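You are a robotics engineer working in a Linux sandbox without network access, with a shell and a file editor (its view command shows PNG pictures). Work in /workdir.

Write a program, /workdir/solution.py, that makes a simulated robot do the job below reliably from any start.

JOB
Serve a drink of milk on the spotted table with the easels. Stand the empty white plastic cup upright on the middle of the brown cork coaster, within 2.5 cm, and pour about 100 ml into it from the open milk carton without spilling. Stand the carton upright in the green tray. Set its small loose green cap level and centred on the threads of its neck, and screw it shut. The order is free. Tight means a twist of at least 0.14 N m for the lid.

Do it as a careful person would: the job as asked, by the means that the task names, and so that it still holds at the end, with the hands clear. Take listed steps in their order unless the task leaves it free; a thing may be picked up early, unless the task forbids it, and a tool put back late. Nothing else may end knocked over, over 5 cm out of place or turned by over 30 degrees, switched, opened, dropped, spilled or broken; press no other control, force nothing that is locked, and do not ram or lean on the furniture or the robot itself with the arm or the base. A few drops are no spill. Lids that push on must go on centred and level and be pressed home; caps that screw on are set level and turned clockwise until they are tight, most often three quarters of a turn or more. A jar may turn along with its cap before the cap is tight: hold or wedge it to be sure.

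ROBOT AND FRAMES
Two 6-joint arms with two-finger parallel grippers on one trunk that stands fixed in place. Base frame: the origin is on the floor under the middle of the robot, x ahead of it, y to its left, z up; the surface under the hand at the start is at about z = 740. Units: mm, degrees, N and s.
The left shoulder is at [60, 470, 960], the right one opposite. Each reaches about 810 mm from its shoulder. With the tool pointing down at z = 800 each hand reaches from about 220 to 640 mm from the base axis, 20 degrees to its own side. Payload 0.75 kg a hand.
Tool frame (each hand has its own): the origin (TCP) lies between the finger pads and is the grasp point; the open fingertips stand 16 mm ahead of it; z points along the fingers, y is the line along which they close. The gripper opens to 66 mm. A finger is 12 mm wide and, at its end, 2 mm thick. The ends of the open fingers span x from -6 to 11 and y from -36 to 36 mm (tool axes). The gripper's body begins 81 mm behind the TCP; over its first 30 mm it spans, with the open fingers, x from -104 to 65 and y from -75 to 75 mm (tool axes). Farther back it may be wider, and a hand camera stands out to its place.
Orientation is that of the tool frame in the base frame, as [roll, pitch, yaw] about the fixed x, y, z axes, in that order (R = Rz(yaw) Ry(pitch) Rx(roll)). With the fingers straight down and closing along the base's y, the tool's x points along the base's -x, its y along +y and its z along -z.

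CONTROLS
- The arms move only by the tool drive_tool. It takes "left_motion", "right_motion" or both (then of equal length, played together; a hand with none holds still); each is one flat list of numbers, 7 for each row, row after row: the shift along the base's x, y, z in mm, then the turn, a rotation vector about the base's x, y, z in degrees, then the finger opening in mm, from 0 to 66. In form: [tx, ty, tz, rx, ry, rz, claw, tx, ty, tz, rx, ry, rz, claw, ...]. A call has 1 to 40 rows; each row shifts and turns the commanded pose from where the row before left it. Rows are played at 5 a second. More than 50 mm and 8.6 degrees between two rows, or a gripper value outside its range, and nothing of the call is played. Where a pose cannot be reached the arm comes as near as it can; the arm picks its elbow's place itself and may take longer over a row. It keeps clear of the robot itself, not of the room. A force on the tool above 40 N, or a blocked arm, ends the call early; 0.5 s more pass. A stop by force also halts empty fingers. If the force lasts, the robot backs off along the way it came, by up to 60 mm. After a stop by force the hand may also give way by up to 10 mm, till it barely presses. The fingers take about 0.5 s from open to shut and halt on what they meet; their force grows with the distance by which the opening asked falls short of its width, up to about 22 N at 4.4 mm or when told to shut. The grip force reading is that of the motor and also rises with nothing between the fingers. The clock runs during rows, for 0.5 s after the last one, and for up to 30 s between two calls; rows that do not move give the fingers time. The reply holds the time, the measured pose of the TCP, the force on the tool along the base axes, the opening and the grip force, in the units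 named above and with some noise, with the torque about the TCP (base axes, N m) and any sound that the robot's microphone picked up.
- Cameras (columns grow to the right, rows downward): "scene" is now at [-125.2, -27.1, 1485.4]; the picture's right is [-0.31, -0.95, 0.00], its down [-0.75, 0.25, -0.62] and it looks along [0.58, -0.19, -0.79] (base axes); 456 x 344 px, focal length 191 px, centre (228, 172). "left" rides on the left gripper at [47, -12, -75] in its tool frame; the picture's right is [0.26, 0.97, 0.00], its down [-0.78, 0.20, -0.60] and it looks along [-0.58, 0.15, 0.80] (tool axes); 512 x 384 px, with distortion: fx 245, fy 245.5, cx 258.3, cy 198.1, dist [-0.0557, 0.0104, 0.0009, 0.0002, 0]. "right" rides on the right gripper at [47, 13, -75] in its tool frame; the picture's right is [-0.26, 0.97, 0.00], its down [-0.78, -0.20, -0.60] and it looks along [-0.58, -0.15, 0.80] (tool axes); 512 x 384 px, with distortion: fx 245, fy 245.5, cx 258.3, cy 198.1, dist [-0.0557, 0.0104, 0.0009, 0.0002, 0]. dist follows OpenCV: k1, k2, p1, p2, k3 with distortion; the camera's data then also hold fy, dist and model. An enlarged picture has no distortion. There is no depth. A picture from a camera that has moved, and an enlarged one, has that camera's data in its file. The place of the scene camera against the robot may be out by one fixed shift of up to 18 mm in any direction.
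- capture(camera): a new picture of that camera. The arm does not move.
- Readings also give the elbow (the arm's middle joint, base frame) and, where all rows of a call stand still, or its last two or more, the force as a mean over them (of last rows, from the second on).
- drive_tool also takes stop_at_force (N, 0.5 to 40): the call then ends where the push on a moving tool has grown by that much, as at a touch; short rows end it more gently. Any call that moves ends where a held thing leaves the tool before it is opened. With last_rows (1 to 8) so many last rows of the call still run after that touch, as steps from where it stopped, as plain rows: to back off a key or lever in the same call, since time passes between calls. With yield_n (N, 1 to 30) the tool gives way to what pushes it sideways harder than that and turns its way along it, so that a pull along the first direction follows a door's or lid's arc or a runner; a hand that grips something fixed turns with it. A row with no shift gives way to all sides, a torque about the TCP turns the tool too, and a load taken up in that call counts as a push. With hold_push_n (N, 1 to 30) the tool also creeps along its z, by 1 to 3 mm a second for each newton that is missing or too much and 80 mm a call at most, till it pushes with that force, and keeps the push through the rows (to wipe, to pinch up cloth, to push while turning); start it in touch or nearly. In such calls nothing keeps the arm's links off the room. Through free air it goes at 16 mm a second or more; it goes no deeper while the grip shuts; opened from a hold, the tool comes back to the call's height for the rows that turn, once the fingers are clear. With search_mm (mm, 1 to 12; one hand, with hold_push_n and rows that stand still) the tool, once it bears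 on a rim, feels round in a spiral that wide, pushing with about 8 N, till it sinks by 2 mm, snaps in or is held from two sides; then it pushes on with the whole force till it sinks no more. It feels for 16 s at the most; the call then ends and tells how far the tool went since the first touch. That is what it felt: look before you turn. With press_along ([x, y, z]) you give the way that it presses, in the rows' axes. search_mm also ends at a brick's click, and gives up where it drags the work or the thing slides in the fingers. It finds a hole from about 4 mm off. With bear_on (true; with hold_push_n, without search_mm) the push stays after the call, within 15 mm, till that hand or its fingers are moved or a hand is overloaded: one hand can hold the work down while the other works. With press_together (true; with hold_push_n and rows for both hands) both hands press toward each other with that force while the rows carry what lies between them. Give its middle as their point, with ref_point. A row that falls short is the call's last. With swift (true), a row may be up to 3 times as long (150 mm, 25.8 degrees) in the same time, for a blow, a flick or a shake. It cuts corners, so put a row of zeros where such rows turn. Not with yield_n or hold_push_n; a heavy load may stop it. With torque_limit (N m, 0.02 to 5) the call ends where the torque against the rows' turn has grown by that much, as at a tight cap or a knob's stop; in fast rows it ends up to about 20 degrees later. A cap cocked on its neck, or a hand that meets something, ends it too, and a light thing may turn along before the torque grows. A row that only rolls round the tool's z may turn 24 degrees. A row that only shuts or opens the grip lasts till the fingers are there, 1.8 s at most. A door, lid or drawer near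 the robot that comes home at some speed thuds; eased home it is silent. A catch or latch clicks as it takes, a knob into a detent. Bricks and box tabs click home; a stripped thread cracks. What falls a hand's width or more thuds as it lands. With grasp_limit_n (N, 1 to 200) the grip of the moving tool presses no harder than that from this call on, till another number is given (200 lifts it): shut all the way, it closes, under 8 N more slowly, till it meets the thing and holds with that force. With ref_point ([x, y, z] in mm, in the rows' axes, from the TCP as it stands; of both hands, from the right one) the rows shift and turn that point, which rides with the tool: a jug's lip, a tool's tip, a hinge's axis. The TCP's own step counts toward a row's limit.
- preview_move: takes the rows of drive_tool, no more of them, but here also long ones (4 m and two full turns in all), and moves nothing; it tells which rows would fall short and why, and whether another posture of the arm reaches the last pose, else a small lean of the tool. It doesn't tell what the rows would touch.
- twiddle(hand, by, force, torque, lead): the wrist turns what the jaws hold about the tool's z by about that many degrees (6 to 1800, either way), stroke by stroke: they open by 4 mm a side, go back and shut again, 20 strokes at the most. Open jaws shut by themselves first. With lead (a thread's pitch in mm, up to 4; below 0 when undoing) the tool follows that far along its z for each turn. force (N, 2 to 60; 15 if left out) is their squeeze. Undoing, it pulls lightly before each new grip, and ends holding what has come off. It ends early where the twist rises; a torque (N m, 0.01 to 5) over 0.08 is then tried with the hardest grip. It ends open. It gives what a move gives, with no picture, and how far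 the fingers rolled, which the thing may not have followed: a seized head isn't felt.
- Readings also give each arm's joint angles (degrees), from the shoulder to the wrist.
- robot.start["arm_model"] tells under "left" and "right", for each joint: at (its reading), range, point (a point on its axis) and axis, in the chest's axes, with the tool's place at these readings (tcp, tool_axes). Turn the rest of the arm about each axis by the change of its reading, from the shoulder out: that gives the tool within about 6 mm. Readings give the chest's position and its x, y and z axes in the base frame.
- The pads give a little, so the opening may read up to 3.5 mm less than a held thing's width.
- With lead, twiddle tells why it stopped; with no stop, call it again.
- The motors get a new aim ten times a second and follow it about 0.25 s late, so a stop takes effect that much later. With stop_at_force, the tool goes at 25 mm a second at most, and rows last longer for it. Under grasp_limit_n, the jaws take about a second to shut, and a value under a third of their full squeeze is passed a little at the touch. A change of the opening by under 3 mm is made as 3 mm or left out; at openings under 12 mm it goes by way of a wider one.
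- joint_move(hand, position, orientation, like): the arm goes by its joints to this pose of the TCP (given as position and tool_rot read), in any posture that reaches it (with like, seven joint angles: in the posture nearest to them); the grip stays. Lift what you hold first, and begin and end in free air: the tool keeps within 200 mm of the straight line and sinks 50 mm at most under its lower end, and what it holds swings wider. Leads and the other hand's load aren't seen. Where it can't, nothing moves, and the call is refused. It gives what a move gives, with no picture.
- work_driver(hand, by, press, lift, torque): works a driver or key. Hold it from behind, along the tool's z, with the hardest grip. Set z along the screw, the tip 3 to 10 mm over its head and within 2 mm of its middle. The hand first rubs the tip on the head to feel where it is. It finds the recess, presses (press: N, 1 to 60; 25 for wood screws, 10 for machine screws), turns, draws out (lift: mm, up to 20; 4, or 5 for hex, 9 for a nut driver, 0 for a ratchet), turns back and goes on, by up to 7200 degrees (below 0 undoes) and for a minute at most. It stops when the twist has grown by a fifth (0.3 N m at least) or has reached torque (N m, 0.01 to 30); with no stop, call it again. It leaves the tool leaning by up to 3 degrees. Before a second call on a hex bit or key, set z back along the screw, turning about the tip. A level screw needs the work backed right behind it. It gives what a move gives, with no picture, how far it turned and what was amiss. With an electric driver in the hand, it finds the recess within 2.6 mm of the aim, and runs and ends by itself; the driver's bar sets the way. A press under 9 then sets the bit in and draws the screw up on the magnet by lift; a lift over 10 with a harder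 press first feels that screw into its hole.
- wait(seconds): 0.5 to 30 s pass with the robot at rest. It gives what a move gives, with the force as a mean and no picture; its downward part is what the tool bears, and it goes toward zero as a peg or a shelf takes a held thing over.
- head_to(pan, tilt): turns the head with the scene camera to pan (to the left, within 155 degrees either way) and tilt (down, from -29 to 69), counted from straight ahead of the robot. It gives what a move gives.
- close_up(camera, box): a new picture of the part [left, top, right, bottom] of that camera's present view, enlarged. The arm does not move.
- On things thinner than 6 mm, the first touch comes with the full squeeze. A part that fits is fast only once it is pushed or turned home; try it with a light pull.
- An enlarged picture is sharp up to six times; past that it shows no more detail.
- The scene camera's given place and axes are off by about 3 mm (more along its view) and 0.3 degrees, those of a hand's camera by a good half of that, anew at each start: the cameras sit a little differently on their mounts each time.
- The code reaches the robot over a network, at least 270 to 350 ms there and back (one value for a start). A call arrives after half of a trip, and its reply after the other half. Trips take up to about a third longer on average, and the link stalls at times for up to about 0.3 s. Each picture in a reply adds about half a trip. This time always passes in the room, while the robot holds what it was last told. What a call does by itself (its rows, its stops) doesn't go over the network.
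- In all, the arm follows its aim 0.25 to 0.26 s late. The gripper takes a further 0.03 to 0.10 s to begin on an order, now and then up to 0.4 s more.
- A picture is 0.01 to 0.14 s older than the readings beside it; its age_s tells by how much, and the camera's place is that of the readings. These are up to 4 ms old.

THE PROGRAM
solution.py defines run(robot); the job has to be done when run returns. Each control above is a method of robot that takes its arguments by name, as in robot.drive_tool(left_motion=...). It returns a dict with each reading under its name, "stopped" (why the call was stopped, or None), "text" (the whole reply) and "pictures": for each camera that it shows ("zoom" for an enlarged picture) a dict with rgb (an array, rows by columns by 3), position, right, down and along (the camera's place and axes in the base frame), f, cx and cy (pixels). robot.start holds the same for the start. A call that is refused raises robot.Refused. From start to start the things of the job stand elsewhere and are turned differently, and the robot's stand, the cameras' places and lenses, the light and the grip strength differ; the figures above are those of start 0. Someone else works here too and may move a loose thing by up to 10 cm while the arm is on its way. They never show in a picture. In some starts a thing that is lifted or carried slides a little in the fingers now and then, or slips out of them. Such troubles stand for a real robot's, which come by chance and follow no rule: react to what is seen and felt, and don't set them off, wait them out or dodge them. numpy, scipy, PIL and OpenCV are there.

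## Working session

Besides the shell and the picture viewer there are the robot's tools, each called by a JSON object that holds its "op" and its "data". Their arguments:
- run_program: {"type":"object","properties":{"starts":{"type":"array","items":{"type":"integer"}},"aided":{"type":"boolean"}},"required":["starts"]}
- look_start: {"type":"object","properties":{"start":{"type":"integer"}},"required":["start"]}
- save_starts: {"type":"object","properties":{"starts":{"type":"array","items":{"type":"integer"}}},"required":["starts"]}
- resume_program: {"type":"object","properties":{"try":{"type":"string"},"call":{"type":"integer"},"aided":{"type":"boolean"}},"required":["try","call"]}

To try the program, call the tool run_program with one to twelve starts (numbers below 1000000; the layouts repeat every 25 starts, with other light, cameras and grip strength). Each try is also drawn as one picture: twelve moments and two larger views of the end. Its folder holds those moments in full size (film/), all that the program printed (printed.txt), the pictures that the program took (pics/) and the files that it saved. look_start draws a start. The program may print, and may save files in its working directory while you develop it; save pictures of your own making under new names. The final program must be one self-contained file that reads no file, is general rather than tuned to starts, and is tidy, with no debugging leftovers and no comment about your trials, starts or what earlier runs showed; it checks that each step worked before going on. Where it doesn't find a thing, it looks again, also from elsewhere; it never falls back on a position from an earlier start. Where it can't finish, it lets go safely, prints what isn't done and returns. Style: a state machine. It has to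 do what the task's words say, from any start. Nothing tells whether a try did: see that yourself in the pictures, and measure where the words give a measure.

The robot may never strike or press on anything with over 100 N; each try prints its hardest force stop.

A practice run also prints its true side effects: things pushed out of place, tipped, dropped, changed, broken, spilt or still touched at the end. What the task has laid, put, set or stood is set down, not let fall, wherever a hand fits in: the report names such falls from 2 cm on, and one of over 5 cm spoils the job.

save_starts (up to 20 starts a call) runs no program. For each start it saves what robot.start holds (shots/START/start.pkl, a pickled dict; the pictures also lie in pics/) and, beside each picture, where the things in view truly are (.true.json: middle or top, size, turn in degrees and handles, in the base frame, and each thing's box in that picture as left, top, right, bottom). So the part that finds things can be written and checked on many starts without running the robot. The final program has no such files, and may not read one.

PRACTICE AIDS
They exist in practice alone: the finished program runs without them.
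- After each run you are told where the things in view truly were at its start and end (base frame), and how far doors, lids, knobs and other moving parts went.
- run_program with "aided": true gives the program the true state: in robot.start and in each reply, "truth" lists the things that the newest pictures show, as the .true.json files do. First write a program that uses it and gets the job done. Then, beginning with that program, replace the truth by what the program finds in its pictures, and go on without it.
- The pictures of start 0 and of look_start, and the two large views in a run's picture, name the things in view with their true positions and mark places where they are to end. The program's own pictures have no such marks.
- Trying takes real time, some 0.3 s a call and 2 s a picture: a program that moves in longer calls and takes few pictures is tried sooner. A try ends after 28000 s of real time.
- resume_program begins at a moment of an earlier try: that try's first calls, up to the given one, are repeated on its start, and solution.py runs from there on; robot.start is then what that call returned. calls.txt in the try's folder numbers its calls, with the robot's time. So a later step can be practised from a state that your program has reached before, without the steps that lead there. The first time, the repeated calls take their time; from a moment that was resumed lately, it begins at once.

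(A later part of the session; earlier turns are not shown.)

```bash
cd /workdir; ls runs | tail -12; d=$(ls -d runs/044*start1 2>/dev/null | head -1); echo $d; grep -n -E "==|LOAD|LEARN|ALIGN|TROUBLE|fit CARTON |refit|set " $d/debug.txt | cut -c1-230 | sed -n 1,110p
```

```text
042_start1
042_start2
043_start14
043_start24
044_start0
044_start1
044_start2
044_start24
044_start3
044_start4
044_start5
044_start7
runs/044_start1
1:[0 0] == begin cpu 1
7:[7 7]   fit CARTON confirm sh 0.91 d [-0.1 -0.2  0.  -0.  -0.  -0.1] mid [324.6  -5.2 841.8] 55 0 true ([326.0, -18.0, 842.0], -125.0, 0)
18:[11 7] == stage_carton cpu 7
19:[11 7] == take_cup cpu 36
30:[20 66] == set_cup cpu 37
35:[24 70]   LEARN [0.5 1.6 2.3] [ 1.3  0.7 -0. ]
36:[24 70]   LOAD cup slide -1.6  tilt 1 [507.  -49.4 803.5] ([509.0, -61.0, 803.0], -13.0, 3)
39:[26 75]   LOAD cup slide -1.6  tilt 2 [ 399.7 -128.5  807.5] ([401.0, -140.0, 806.0], -13.0, 3)
45:[30 82]   set [1.2 1.9 2.3] ([401.0, -140.0, 787.0], -13.0, 3)
46:[30 82] == let_go cpu 37
50:[33 88] == survey cpu 37
51:[35 94]   fit CARTON confirm sh 0.93 d [ 0.  -0.   0.  -0.  -0.  -0.1] mid [324.7  -5.2 841.8] 55 0 true ([326.0, -18.0, 842.0], -125.0, 0)
57:[39 94] == take_carton cpu 38
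62:[45 110]   fit CARTON confirm sh 0.90 d [-0. -0.  0. -0. -0. -0.] mid [324.7  -5.2 841.8] 55 0 true ([326.0, -18.0, 842.0], -125.0, 0)
73:[57 133] == pour cpu 42
77:[61 139]   fit CARTON g sh 0.89 d [-1.2  4.3 -2.4 -0.  -0.2 -0.3] mid [320.2  -4.2 886. ] 55 0 true ([324.0, -17.0, 883.0], -125.0, 0)
78:[61 139]   refit 0.89 [ 2.5  3.9 -2.4]
79:[61 139]   LEARN [ 0. -0. -4.] [-0.  0. -0.]
80:[61 139]   ALIGN [-0.3  4.3  0. ]
81:[61 139]   LOAD carton slide 6.2  tilt 0 [321.4  -4.2 884.4] ([324.0, -17.0, 883.0], -125.0, 0)
84:[63 147]   LEARN [-2.5  0.9  0. ] [ 0.  -0.1  0. ]
85:[64 147]   fit CARTON g sh 0.06 d [ 2.9  2.2  1.3 -0.2  0.1  0.2] mid [437.9 -28.5 888. ] -20 66 true ([439.0, -32.0, 880.0], 159.0, 65)
86:[64 147]   fit CARTON g sh 0.76 d [ 0.8  5.8 -2.8 -0.2  0.2 -0.2] mid [437.3 -19.5 881.4] -21 66 true ([439.0, -32.0, 880.0], 159.0, 65)
87:[64 147]   refit 0.76 [ -1.5   0.6 -12.4]
88:[64 147]   LEARN [  0.   -0.  -12.8] [-0.  0. -0.]
89:[64 147]   LOAD carton slide 19.0 SLID tilt 66 [438.7 -19.7 881. ] ([439.0, -32.0, 880.0], 159.0, 65)
90:[64 147] == set_carton cpu 43
93:[66 150]   fit CARTON_BODY loadset sh 0.32 d [-0.1  0.   0.   0.   0.   0. ] mid [439.2 -21.  880.6] -20 66 true ([440.0, -32.0, 879.0], 159.0, 65)
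94:[67 150]   fit CARTON g sh 0.73 d [-0.8  0.4 -0.5 -0.1  0.2 -0.2] mid [438.3 -20.4 880.5] -21 65 true ([440.0, -32.0, 879.0], 159.0, 65)
95:[67 150]   LOAD carton slide 19.0 SLID tilt 66 [439.2 -21.  880.6] ([440.0, -32.0, 879.0], 159.0, 65)
97:[69 158]   fit CARTON_BODY loadset sh 0.36 d [-0.2 -0.7  0.   0.1 -0.1 -0. ] mid [322.5 -11.2 861.9] 55 0 true ([326.0, -24.0, 859.0], -125.0, 0)
98:[70 158]   fit CARTON g sh 0.88 d [-0.7 -0.4  0.6  0.2 -0.2 -0.3] mid [321.7 -11.1 862.5] 55 0 true ([326.0, -24.0, 859.0], -125.0, 0)
99:[70 158]   LOAD carton slide 19.0 SLID tilt 0 [322.8 -10.3 861.9] ([326.0, -24.0, 859.0], -125.0, 0)
104:[74 166]   set [4.  6.5 2.8] ([329.0, -19.0, 842.0], -125.0, 0)
105:[74 166] == let_go cpu 44
109:[77 173] == survey cpu 44
112:[83 187]   fit CARTON confirm sh 0.92 d [ 0.6 -3.3  0.  -0.  -0.  -0.9] mid [327.6  -6.6 841.8] 54 0 true ([329.0, -19.0, 842.0], -126.0, 0)
118:[87 187] == take_carton cpu 45
123:[93 203]   fit CARTON confirm sh 0.92 d [-0.  -0.1  0.  -0.  -0.   0. ] mid [327.6  -6.7 841.8] 54 0 true ([329.0, -19.0, 842.0], -126.0, 0)
134:[101 220] == pour cpu 50
138:[105 226]   fit CARTON g sh 0.87 d [-0.6 -0.1 -2.2  0.3 -0.1 -0.4] mid [322.9  -6.3 881.7] 55 0 true ([327.0, -19.0, 878.0], -126.0, 1)
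139:[105 226]   refit 0.87 [-1.2  0.1 -2.2]
140:[105 226]   LEARN [-0.   0.  -2.7] [ 0.  0. -0.]
141:[105 226]   LOAD carton slide 2.6  tilt 1 [323.5  -5.8 881.2] ([327.0, -19.0, 878.0], -126.0, 1)
144:[108 234]   fit CARTON g sh 0.72 d [ 0.5  5.  -3.   0.   0.1 -0.1] mid [436.6 -28.9 881.1] -21 66 true ([437.0, -41.0, 880.0], 159.0, 66)
145:[108 234]   refit 0.72 [-1.4 -0.6 -5.7]
146:[108 234]   LEARN [ 0.   0.  -5.9] [0. 0. 0.]
147:[108 234]   LOAD carton slide 8.6 SLID tilt 66 [438.  -29.  881.6] ([437.0, -41.0, 880.0], 159.0, 66)
153:[112 238]   fit CARTON g sh 0.71 d [-1.  -0.3 -0.9  0.   0.2 -0.1] mid [433.9 -34.9 874.6] -20 65 true ([434.0, -47.0, 874.0], 159.0, 65)
154:[112 238]   refit 0.71 [-1.  -1.   0.2]
158:[115 242]   fit CARTON g sh 0.57 d [-1.  -0.5 -1.2  0.1  0.1  0.1] mid [436.5 -28.9 873.6] -20 78 true ([437.0, -41.0, 873.0], 159.0, 78)
159:[115 242]   fit CARTON g sh 0.57 d [-2.7 -6.  -0.2  0.1  0.1  0.1] mid [436.7 -28.9 873.4] -20 78 true ([437.0, -41.0, 873.0], 159.0, 78)
160:[115 242]   fit CARTON g sh 0.11 d [ 0.7 -3.   1.8 -0.1  0.1  0.3] mid [442.8 -19.5 874.1] -20 78 true ([437.0, -41.0, 873.0], 159.0, 78)
161:[115 242]   fit CARTON g sh 0.09 d [-0.7  0.9 -1.   0.1 -0.1 -0.1] mid [443.1  -9.  869.5] -20 78 true ([437.0, -41.0, 873.0], 159.0, 78)
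162:[115 242]   fit CARTON g sh 0.07 d [ 0.1 -3.8  1.8 -0.1  0.1  0.1] mid [447.3  -5.5 870.6] -20 78 true ([437.0, -41.0, 873.0], 159.0, 78)
163:[115 242]   refit 0.57 [-0.3 -1.4  0.5]
167:[118 245]   fit CARTON g sh 0.60 d [-1.3 -0.3 -1.5  0.1  0.1  0.1] mid [436.3 -28.8 866.5] -20 78 true ([437.0, -41.0, 866.0], 159.0, 78)
168:[118 245]   refit 0.60 [-0.8 -1.6  0.5]
172:[121 248]   fit CARTON g sh 0.60 d [-1.2 -0.3 -1.3  0.   0.1  0.1] mid [436.1 -29.1 864.7] -20 79 true ([437.0, -41.0, 863.0], 159.0, 79)
173:[121 248]   refit 0.60 [-0.7 -1.4  0.5]
177:[123 251]   LEARN [-0.8 -0.1  0.1] [-0.  -0.5 -0. ]
178:[124 251]   fit CARTON g sh 0.61 d [-0.6 -0.5 -0.4  0.1  0.1 -0.2] mid [435.4 -28.8 865. ] -20 80 true ([437.0, -41.0, 863.0], 159.0, 80)
179:[124 251]   refit 0.61 [-1.2 -0.6  0.5]
183:[127 254]   fit CARTON g sh 0.62 d [-0.7 -0.6 -0.5  0.1  0.1 -0.3] mid [435.8 -29.2 860.5] -20 81 true ([437.0, -41.0, 859.0], 159.0, 80)
184:[127 254]   refit 0.62 [-1.3 -0.9  0.7]
188:[130 257]   fit CARTON g sh 0.59 d [-0.7 -0.8 -0.3  0.   0.1 -0.3] mid [435.9 -28.7 859.6] -20 81 true ([437.0, -41.0, 857.0], 159.0, 81)
189:[130 257]   fit CARTON g sh 0.58 d [-2.5 -6.4  0.4  0.   0.1 -0.3] mid [436.1 -28.8 859.4] -20 81 true ([437.0, -41.0, 857.0], 159.0, 81)
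190:[130 257]   fit CARTON g sh 0.11 d [ 1.1  2.3 -0.  -0.   0.   0.1] mid [442.8 -13.8 857.9] -20 81 true ([437.0, -41.0, 857.0], 159.0, 81)
191:[130 257]   fit CARTON g sh 0.09 d [ 2.1  1.6  1.1 -0.1  0.1  0.1] mid [446.2  -8.  858.1] -20 81 true ([437.0, -41.0, 857.0], 159.0, 81)
192:[130 257]   fit CARTON g sh 0.07 d [-1.1 -6.4  1.5 -0.   0.   0.1] mid [446.   -7.6 857.1] -20 81 true ([437.0, -41.0, 857.0], 159.0, 81)
193:[130 257]   refit 0.59 [-1.4 -0.4  0.9]
197:[133 260]   fit CARTON g sh 0.62 d [-0.7 -0.7 -0.2 -0.   0.1 -0.4] mid [435.7 -28.1 860.7] -20 82 true ([437.0, -40.0, 858.0], 159.0, 82)
198:[133 260]   refit 0.62 [-1.6 -0.1  0.9]
202:[136 264]   fit CARTON g sh 0.63 d [-0.5 -0.9  0.  -0.   0.1 -0.4] mid [435.4 -29.2 859.9] -20 83 true ([437.0, -41.0, 857.0], 159.0, 83)
203:[136 264]   refit 0.63 [-1.3  0.1  1. ]
207:[139 266]   fit CARTON g sh 0.60 d [-0.3 -0.9  0.1 -0.   0.1 -0.3] mid [435.9 -29.2 861. ] -20 84 true ([437.0, -41.0, 858.0], 159.0, 84)
208:[139 266]   refit 0.60 [-1.1  0.2  1. ]
212:[142 270]   fit CARTON g sh 0.58 d [-0.7 -0.7 -0.2 -0.1  0.1 -0.5] mid [436.7 -28.8 862.6] -21 85 true ([438.0, -41.0, 860.0], 159.0, 85)
213:[142 270]   fit CARTON g sh 0.58 d [-2.6 -6.3  0.2 -0.1  0.1 -0.5] mid [436.8 -28.8 862.4] -21 85 true ([438.0, -41.0, 860.0], 159.0, 85)
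214:[142 270]   fit CARTON g sh 0.59 d [ 1.6  5.9 -0.5 -0.1  0.1 -0.5] mid [436.6 -28.8 862.8] -21 85 true ([438.0, -41.0, 860.0], 159.0, 85)
215:[142 270]   fit CARTON g sh 0.11 d [ 0.8 -2.   1.2 -0.1  0.   0.1] mid [443.5 -18.3 862.8] -20 85 true ([438.0, -41.0, 860.0], 159.0, 85)
216:[142 270]   fit CARTON g sh 0.10 d [ 2.8  4.5  0.8 -0.1  0.1  0.2] mid [436.4 -37.1 864.5] -20 85 true ([438.0, -41.0, 860.0], 159.0, 85)
217:[142 270]   fit CARTON g sh 0.08 d [ 0.5 -0.6  0.7 -0.1  0.   0. ] mid [445.5 -10.3 861.7] -20 85 true ([438.0, -41.0, 860.0], 159.0, 85)
218:[142 270]   refit 0.58 [-1.9  0.3  0.8]
222:[145 273]   fit CARTON g sh 0.60 d [-0.6 -0.7 -0.2 -0.2  0.1 -0.4] mid [436.4 -29.1 864. ] -21 86 true ([438.0, -41.0, 861.0], 159.0, 86)
223:[145 273]   refit 0.60 [-1.7  0.4  0.9]
227:[148 276]   fit CARTON g sh 0.59 d [-0.5 -1.1  0.1 -0.1  0.1 -0.4] mid [436.8 -29.  864. ] -21 87 true ([438.0, -41.0, 861.0], 159.0, 87)
228:[148 276]   fit CARTON g sh 0.55 d [-2.3 -6.8  0.3 -0.1  0.1 -0.4] mid [437.  -29.1 863.9] -21 87 true ([438.0, -41.0, 861.0], 159.0, 87)
229:[148 276]   fit CARTON g sh 0.59 d [ 1.7  5.5 -0.1 -0.1  0.1 -0.5] mid [436.6 -29.  864.2] -21 87 true ([438.0, -41.0, 861.0], 159.0, 87)
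230:[148 276]   fit CARTON g sh 0.13 d [-3.  -1.8 -1.8  0.2 -0.1 -0.1] mid [439.4 -17.8 860.7] -20 87 true ([438.0, -41.0, 861.0], 159.0, 87)
231:[148 276]   fit CARTON g sh 0.11 d [ 3.1  4.9  1.  -0.1  0.1  0.2] mid [436.6 -36.6 865.7] -20 87 true ([438.0, -41.0, 861.0], 159.0, 87)
232:[148 276]   fit CARTON g sh 0.10 d [ 0.3 -2.   0.7 -0.   0.   0.2] mid [445.5 -11.6 863.3] -20 87 true ([438.0, -41.0, 861.0], 159.0, 87)
233:[148 276]   refit 0.59 [-1.6  0.5  1.2]
237:[151 279]   fit CARTON g sh 0.61 d [-0.4 -0.9  0.2 -0.2  0.1 -0.5] mid [435.6 -30.9 863.9] -21 87 true ([437.0, -43.0, 860.0], 159.0, 87)
238:[151 279]   refit 0.61 [-1.9  0.9  1. ]
242:[154 282]   fit CARTON g sh 0.56 d [-0.2 -1.   0.4 -0.2  0.1 -0.5] mid [436.5 -29.5 866.3] -21 88 true ([438.0, -41.0, 863.0], 159.0, 89)
243:[154 282]   fit CARTON g sh 0.55 d [-2.1 -6.7  0.4 -0.2  0.1 -0.5] mid [436.7 -29.5 866.2] -21 88 true ([438.0, -41.0, 863.0], 159.0, 89)
244:[154 282]   fit CARTON g sh 0.56 d [ 2.1  5.6  0.4 -0.2  0.1 -0.5] mid [436.4 -29.5 866.5] -21 88 true ([438.0, -41.0, 863.0], 159.0, 89)
245:[154 282]   fit CARTON g sh 0.10 d [ 2.3  3.5  0.8 -0.1  0.   0.1] mid [444.4 -13.2 866.1] -20 89 true ([438.0, -41.0, 863.0], 159.0, 89)
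246:[154 282]   fit CARTON g sh 0.10 d [ 3.1  6.6  0.6 -0.1  0.   0.1] mid [435.9 -35.4 866.5] -20 89 true ([438.0, -41.0, 863.0], 159.0, 89)
247:[154 282]   fit CARTON g sh 0.10 d [-0.1 -3.   0.8 -0.1  0.   0.1] mid [444.5 -13.1 865.9] -20 89 true ([438.0, -41.0, 863.0], 159.0, 89)
248:[154 282]   refit 0.56 [-1.5  1.2  1. ]
252:[157 285]   fit CARTON g sh 0.57 d [-0.1 -1.4  0.5 -0.3  0.1 -0.5] mid [436.5 -29.8 867.8] -21 89 true ([438.0, -41.0, 864.0], 159.0, 90)
253:[157 285]   fit CARTON g sh 0.13 d [ 0.7  0.3  0.3 -0.1  0.   0. ] mid [440.3 -22.9 867.3] -20 90 true ([438.0, -41.0, 864.0], 159.0, 90)
254:[157 285]   fit CARTON g sh 0.57 d [ 2.2  5.2  0.6 -0.3  0.1 -0.5] mid [436.4 -29.7 867.9] -21 89 true ([438.0, -41.0, 864.0], 159.0, 90)
255:[157 285]   fit CARTON g sh 0.10 d [ 1.6  2.7  0.7 -0.1  0.  -0.1] mid [443.4 -13.7 867.5] -20 90 true ([438.0, -41.0, 864.0], 159.0, 90)
256:[157 285]   fit CARTON g sh 0.00 d [0. 0. 0. 0. 0. 0.] mid [432.7 -41.9 866.9] -20 90 true ([438.0, -41.0, 864.0], 159.0, 90)
257:[157 285]   fit CARTON g sh 0.10 d [-0.8 -3.8  0.5 -0.1  0.  -0. ] mid [443.5 -13.7 867.3] -20 90 true ([438.0, -41.0, 864.0], 159.0, 90)
258:[157 285]   refit 0.57 [-1.4  1.5  1.3]
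262:[160 288]   fit CARTON g sh 0.53 d [-0.  -1.3  0.6 -0.3  0.2 -0.6] mid [436.5 -30.1 869.2] -21 90 true ([438.0, -41.0, 865.0], 159.0, 91)
```

```bash
cd /workdir; d=runs/044_start1; n=$(grep -n "== stand_carton" $d/debug.txt | head -1 | cut -d: -f1); sed -n "$((n-22)),$((n+45))p" $d/debug.txt | cut -c1-220
```

```text
[183 314]   fit CARTON_BODY loadpou sh 0.47 d [-0.3  0.1 -0.1  0.   0.   0.3] mid [437.5 -26.9 865.5] -20 83 true ([438.0, -39.0, 863.0], 159.0, 83)
[184 314]   fit CARTON g sh 0.61 d [-0.7 -0.5 -0.4  0.   0.1 -0.3] mid [436.2 -27.2 865.3] -20 83 true ([438.0, -39.0, 863.0], 159.0, 83)
[184 314]   refit 0.61 [-1.6 -0.4  0.7]
[184 314]   TILT 82.7 83.0 ml 0.0
[186 321]   go r [429.7 -29.1 859.6] gap [ 1.1  1.  -2.4  0.1 -0.  -0. ] calls 1 open 60.3 F [ 1.8  5.  -6.9]
[187 321]   fit CARTON_BODY loadpou sh 0.40 d [-0.4  0.1 -0.1  0.   0.   0.4] mid [436.5 -29.7 862.7] -20 83 true ([436.0, -42.0, 860.0], 159.0, 83)
[188 321]   fit CARTON g sh 0.61 d [-0.6 -0.9 -0.  -0.   0.1 -0.4] mid [435.1 -30.2 862.8] -21 83 true ([436.0, -42.0, 860.0], 159.0, 83)
[188 321]   refit 0.61 [-1.5 -0.1  1. ]
[188 321]   TILT 82.7 82.7 ml 0.0
[189 325]   go r [428.2 -33.7 885. ] gap [ 0.2  0.6  5.   0.8 -0.1 -0.1] calls 1 open 60.3 F [  2.3   6.  -11.2]
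[189 325] == take_cap cpu 55
[190 325]   fit CAP confirm sh 0.97 d [-0.   0.   0.   0.  -0.  -0.2] mid [349.3 282.1 745.5] -1 0 true ([350.0, 270.0, 745.0], -180.0, 0)
[190 325]   pick left CAP_GRASPS[0] yaw 79 merit 25 [ 32.9  25.7 119.6  -0.   34.7 112.4]
[192 330]   sight left True [2.4 1.  0.5 0.1 0.2 0.3]
[193 330]   fit CAP confirm sh 0.97 d [-0.  -0.   0.   0.  -0.  -0.2] mid [349.3 282.  745.5] -1 0 true ([350.0, 270.0, 745.0], -180.0, 0)
[195 334]   sight left True [0.1 0.2 0.2 0.  0.  0.1]
[195 334]   fit CAP aim sh 1.00 d [-0.1  0.1 -0.   0.  -0.   0. ] mid [349.2 282.1 745.5] 79 0 true ([350.0, 270.0, 745.0], -180.0, 0)
[197 340]   go l [349.2 282.1 773.5] gap [ 0.6 -0.6  0.7 -0.  -0.1  0.2] calls 2 open 44.1 F [ 2.8 -2.4 -3.2]
[198 340]   sight left True [0.1 0.3 0.3 0.  0.  0. ]
[198 340]   fit CAP aim sh 1.00 d [ 0. -0. -0.  0. -0. -0.] mid [349.2 282.1 745.5] 79 0 true ([350.0, 270.0, 745.0], -180.0, 0)
[200 345]   go l [349.2 282.1 757.5] gap [-0.8  0.2  0.  -0.   0.3  0.2] calls 2 open 44.1 F [-3.9  4.  -0.6]
[201 347]   grip l (0, 19) 26.2 16.0 moved [ 0.3 -1.  -0. ]
[201 347] == stand_carton cpu 56
[201 347]   carry merit 22  [array([350.3, 281. , 779.5]), array([360.7, 315.7, 906. ]), array([ 371.1,  350.4, 1032.5])] q [ 34.   25.7 119.7  -0.1  34.4 113.3] burden 8.1
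[202 349]   go l [350.3 281.  779.5] gap [-2.1  0.9 -1.3  0.1  0.1 -0.1] calls 1 open 26.2 F [ 4.5 -2.6 -4.6]
[203 349]   sight left True [-0.1  0.   0.2  0.   0.  -0. ]
[203 349]   fit CAP g sh 0.95 d [ 1.1 -0.2 -0.5  0.  -0.   0. ] mid [352.3 281.  768.5] 80 0 true ([353.0, 268.0, 769.0], 180.0, 0)
[203 349]   LOAD cap slide -0.0  tilt 0 [351.2 281.2 769. ] ([353.0, 268.0, 769.0], 180.0, 0)
[204 356]   go l [ 371.1  350.4 1032.5] gap [ 0.8 -1.4 -2.9  0.2  0.5 -0.4] calls 1 open 26.2 F [-1.7  2.   0.2]
[205 356]   sight left True [-0.7 -1.1  1.4  0.  -0.2 -0.3]
[205 356]   fit CAP g sh 0.89 d [ 0.8 -0.9 -2.3 -0.   0.  -0. ] mid [ 371.1  351.2 1022.5] 15 1 true ([371.0, 339.0, 1025.0], 115.0, 1)
[205 356]   LEARN [ 0.5 -1.1 -2.3] [-0. -0. -0.]
[205 356]   LOAD cap slide 2.3 SLID tilt 1 [ 371.1  351.2 1022.5] ([371.0, 339.0, 1025.0], 115.0, 1)
[205 356]   in_sight tray 0.95
[206 356]   fit TRAY confirm sh 0.73 d [ 0.1  0.  -0.  -0.   0.   0. ] mid [391.7 151.9 752.5] 0 0 true ([390.0, 140.0, 752.0], -90.0, 0)
[206 356]   carry merit 19  [array([428.1, -34.3, 884.2]), array([409. ,  48.4, 900.9]), array([390. , 131.2, 917.5])] q [ 69.2  48.5  86.7  83.7 -74.3  21.4] burden 11.6
[207 360]   go r [428.1 -34.3 884.2] gap [-1.3  0.8 -0.1  0.  -0.   0.2] calls 1 open 60.3 F [ 0.5 -1.8 -6.3]
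[208 360]   fit CARTON_BODY loadsta sh 0.36 d [ 0.  -0.  -0.1 -0.  -0.  -0. ] mid [437.  -34.6 883.7] -20 65 true ([437.0, -46.0, 883.0], 159.0, 65)
[209 360]   fit CARTON g sh 0.71 d [-0.7 -0.1 -0.6  0.   0.2 -0.3] mid [436.  -34.5 883.2] -20 65 true ([437.0, -46.0, 883.0], 159.0, 65)
[209 360]   LOAD carton slide 8.5 SLID tilt 65 [437.  -34.5 883.7] ([437.0, -46.0, 883.0], 159.0, 65)
[210 369]   go r [390.  131.2 917.5] gap [-0.1  0.6 -6.2  0.1  0.9 -0.6] calls 1 open 60.3 F [ 1.7  2.5 -4.3]
[211 369]   fit CARTON_BODY loadsta sh 0.33 d [-0.3 -0.4 -0.  -0.2  0.1 -0. ] mid [391.5 136.3 920.2] 76 1 true ([402.0, 120.0, 925.0], -106.0, 2)
[212 369]   fit CARTON g sh 0.22 d [ 0.3 -0.6  2.7  0.2  0.  -0.1] mid [392.  135.5 922.9] 75 1 true ([402.0, 120.0, 925.0], -106.0, 2)
[212 369]   fit CARTON g sh 0.12 d [-0.2  2.9  2.  -0.2  0.  -0.1] mid [391.5 139.7 916.2] 75 1 true ([402.0, 120.0, 925.0], -106.0, 2)
[212 369]   fit CARTON g sh 0.05 d [ 1.1 -2.6  3.2  0.3  0.1 -0.1] mid [393.  133.2 910.4] 75 1 true ([402.0, 120.0, 925.0], -106.0, 2)
[212 369]   fit CARTON g sh 0.10 d [-0.3 -1.4 -4.   0.2 -0.  -0. ] mid [391.5 134.6 896.2] 75 1 true ([402.0, 120.0, 925.0], -106.0, 2)
[212 369]   fit CARTON g sh 0.10 d [-0.4  0.4 -1.9 -0.  -0.   0. ] mid [391.5 136.8 889.3] 76 1 true ([402.0, 120.0, 925.0], -106.0, 2)
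[212 369]   LOAD carton slide 8.5 SLID tilt 1 [391.6 136.3 920.2] ([402.0, 120.0, 925.0], -106.0, 2)
[212 369]   in_sight tray 0.69
[213 369]   fit TRAY confirm sh 0.90 d [-0.1 -0.  -0.   0.  -0.  -0. ] mid [391.6 151.8 752.5] 0 0 true ([390.0, 140.0, 752.0], -90.0, 0)
[214 375]   go r [390.  131.2 858.5] gap [ 0.8 -1.3 -3.  -0.1  0.1 -0.1] calls 1 open 60.3 F [-0.4 -0.9 -3.2]
[215 377]   go r [389.1 132.5 844.5] gap [-1.5 -0.6 -4.8 -0.5  0.4 -0. ] calls 1 open 60.3 F [-5.9 -7.7  3.8]
[216 379]   relax [-0.4 -0.2 -0.7 -0.1 -0.   0.1]
[216 379]   set [ 1.2  2.6 -0.9] ([401.0, 123.0, 849.0], -106.0, 2)
[217 379]   fit CARTON confirm sh 0.24 d [-0.3 -1.5  0.   0.  -0.  -0.8] mid [392.6 137.9 845.8] 74 0 true ([401.0, 123.0, 849.0], -106.0, 2)
[218 379]    TRUTH MOVED long life milk carton [401.0, 123.0, 849.0] -> [403.0, 124.0, 845.0] -107.0 0
[218 381]   grip r (66,) 65.9 0.1 moved [ 0.2 -0.2 -0.1]
[219 385]   go r [374.   72.6 862. ] gap [ 0.5  1.4  2.6  0.1 -0.3  0.2] calls 1 open 65.9 F [-1.1 -1.9 -2.8]
[219 385] !! TROUBLE the carton does not stand as it should
[219 385] == recover cpu 59
[221 387] == survey cpu 59
[223 393]   jump r [ 43.6  26.9 101.5 -33.2 -16.4   4.1] -> [ 43.   26.1 101.8 -34.4 -14.9   4.2]
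[224 394]   jump r [ 43.1  26.9 101.5 -35.6 -15.    6.5] -> [ 24.3   9.3 105.3 -27.1  16.3  -7.7]
[227 402]   fit CARTON confirm sh 0.31 d [ 0.3  0.   0.   0.  -0.  -1.5] mid [393.2 139.4 845.8] 74 0 true ([403.0, 124.0, 845.0], -107.0, 0)
[229 402]   search carton (array([406.6, 137.9, 740. ]), np.float64(0.95))
[230 402]   fit CARTON confirm sh 0.89 d [-4.1 -1.2  0.   0.  -0.   0. ] mid [402.4 136.6 845.8] 74 0 true ([403.0, 124.0, 845.0], -107.0, 0)
[231 402]   fit CUP confirm sh 0.88 d [ 1.7  2.   0.  -0.   0.   3.1] mid [ 400.6 -129.1  785.5] 96 0 true ([401.0, -141.0, 786.0], -13.0, 0)
[231 402]   in_sight tray 0.82
```

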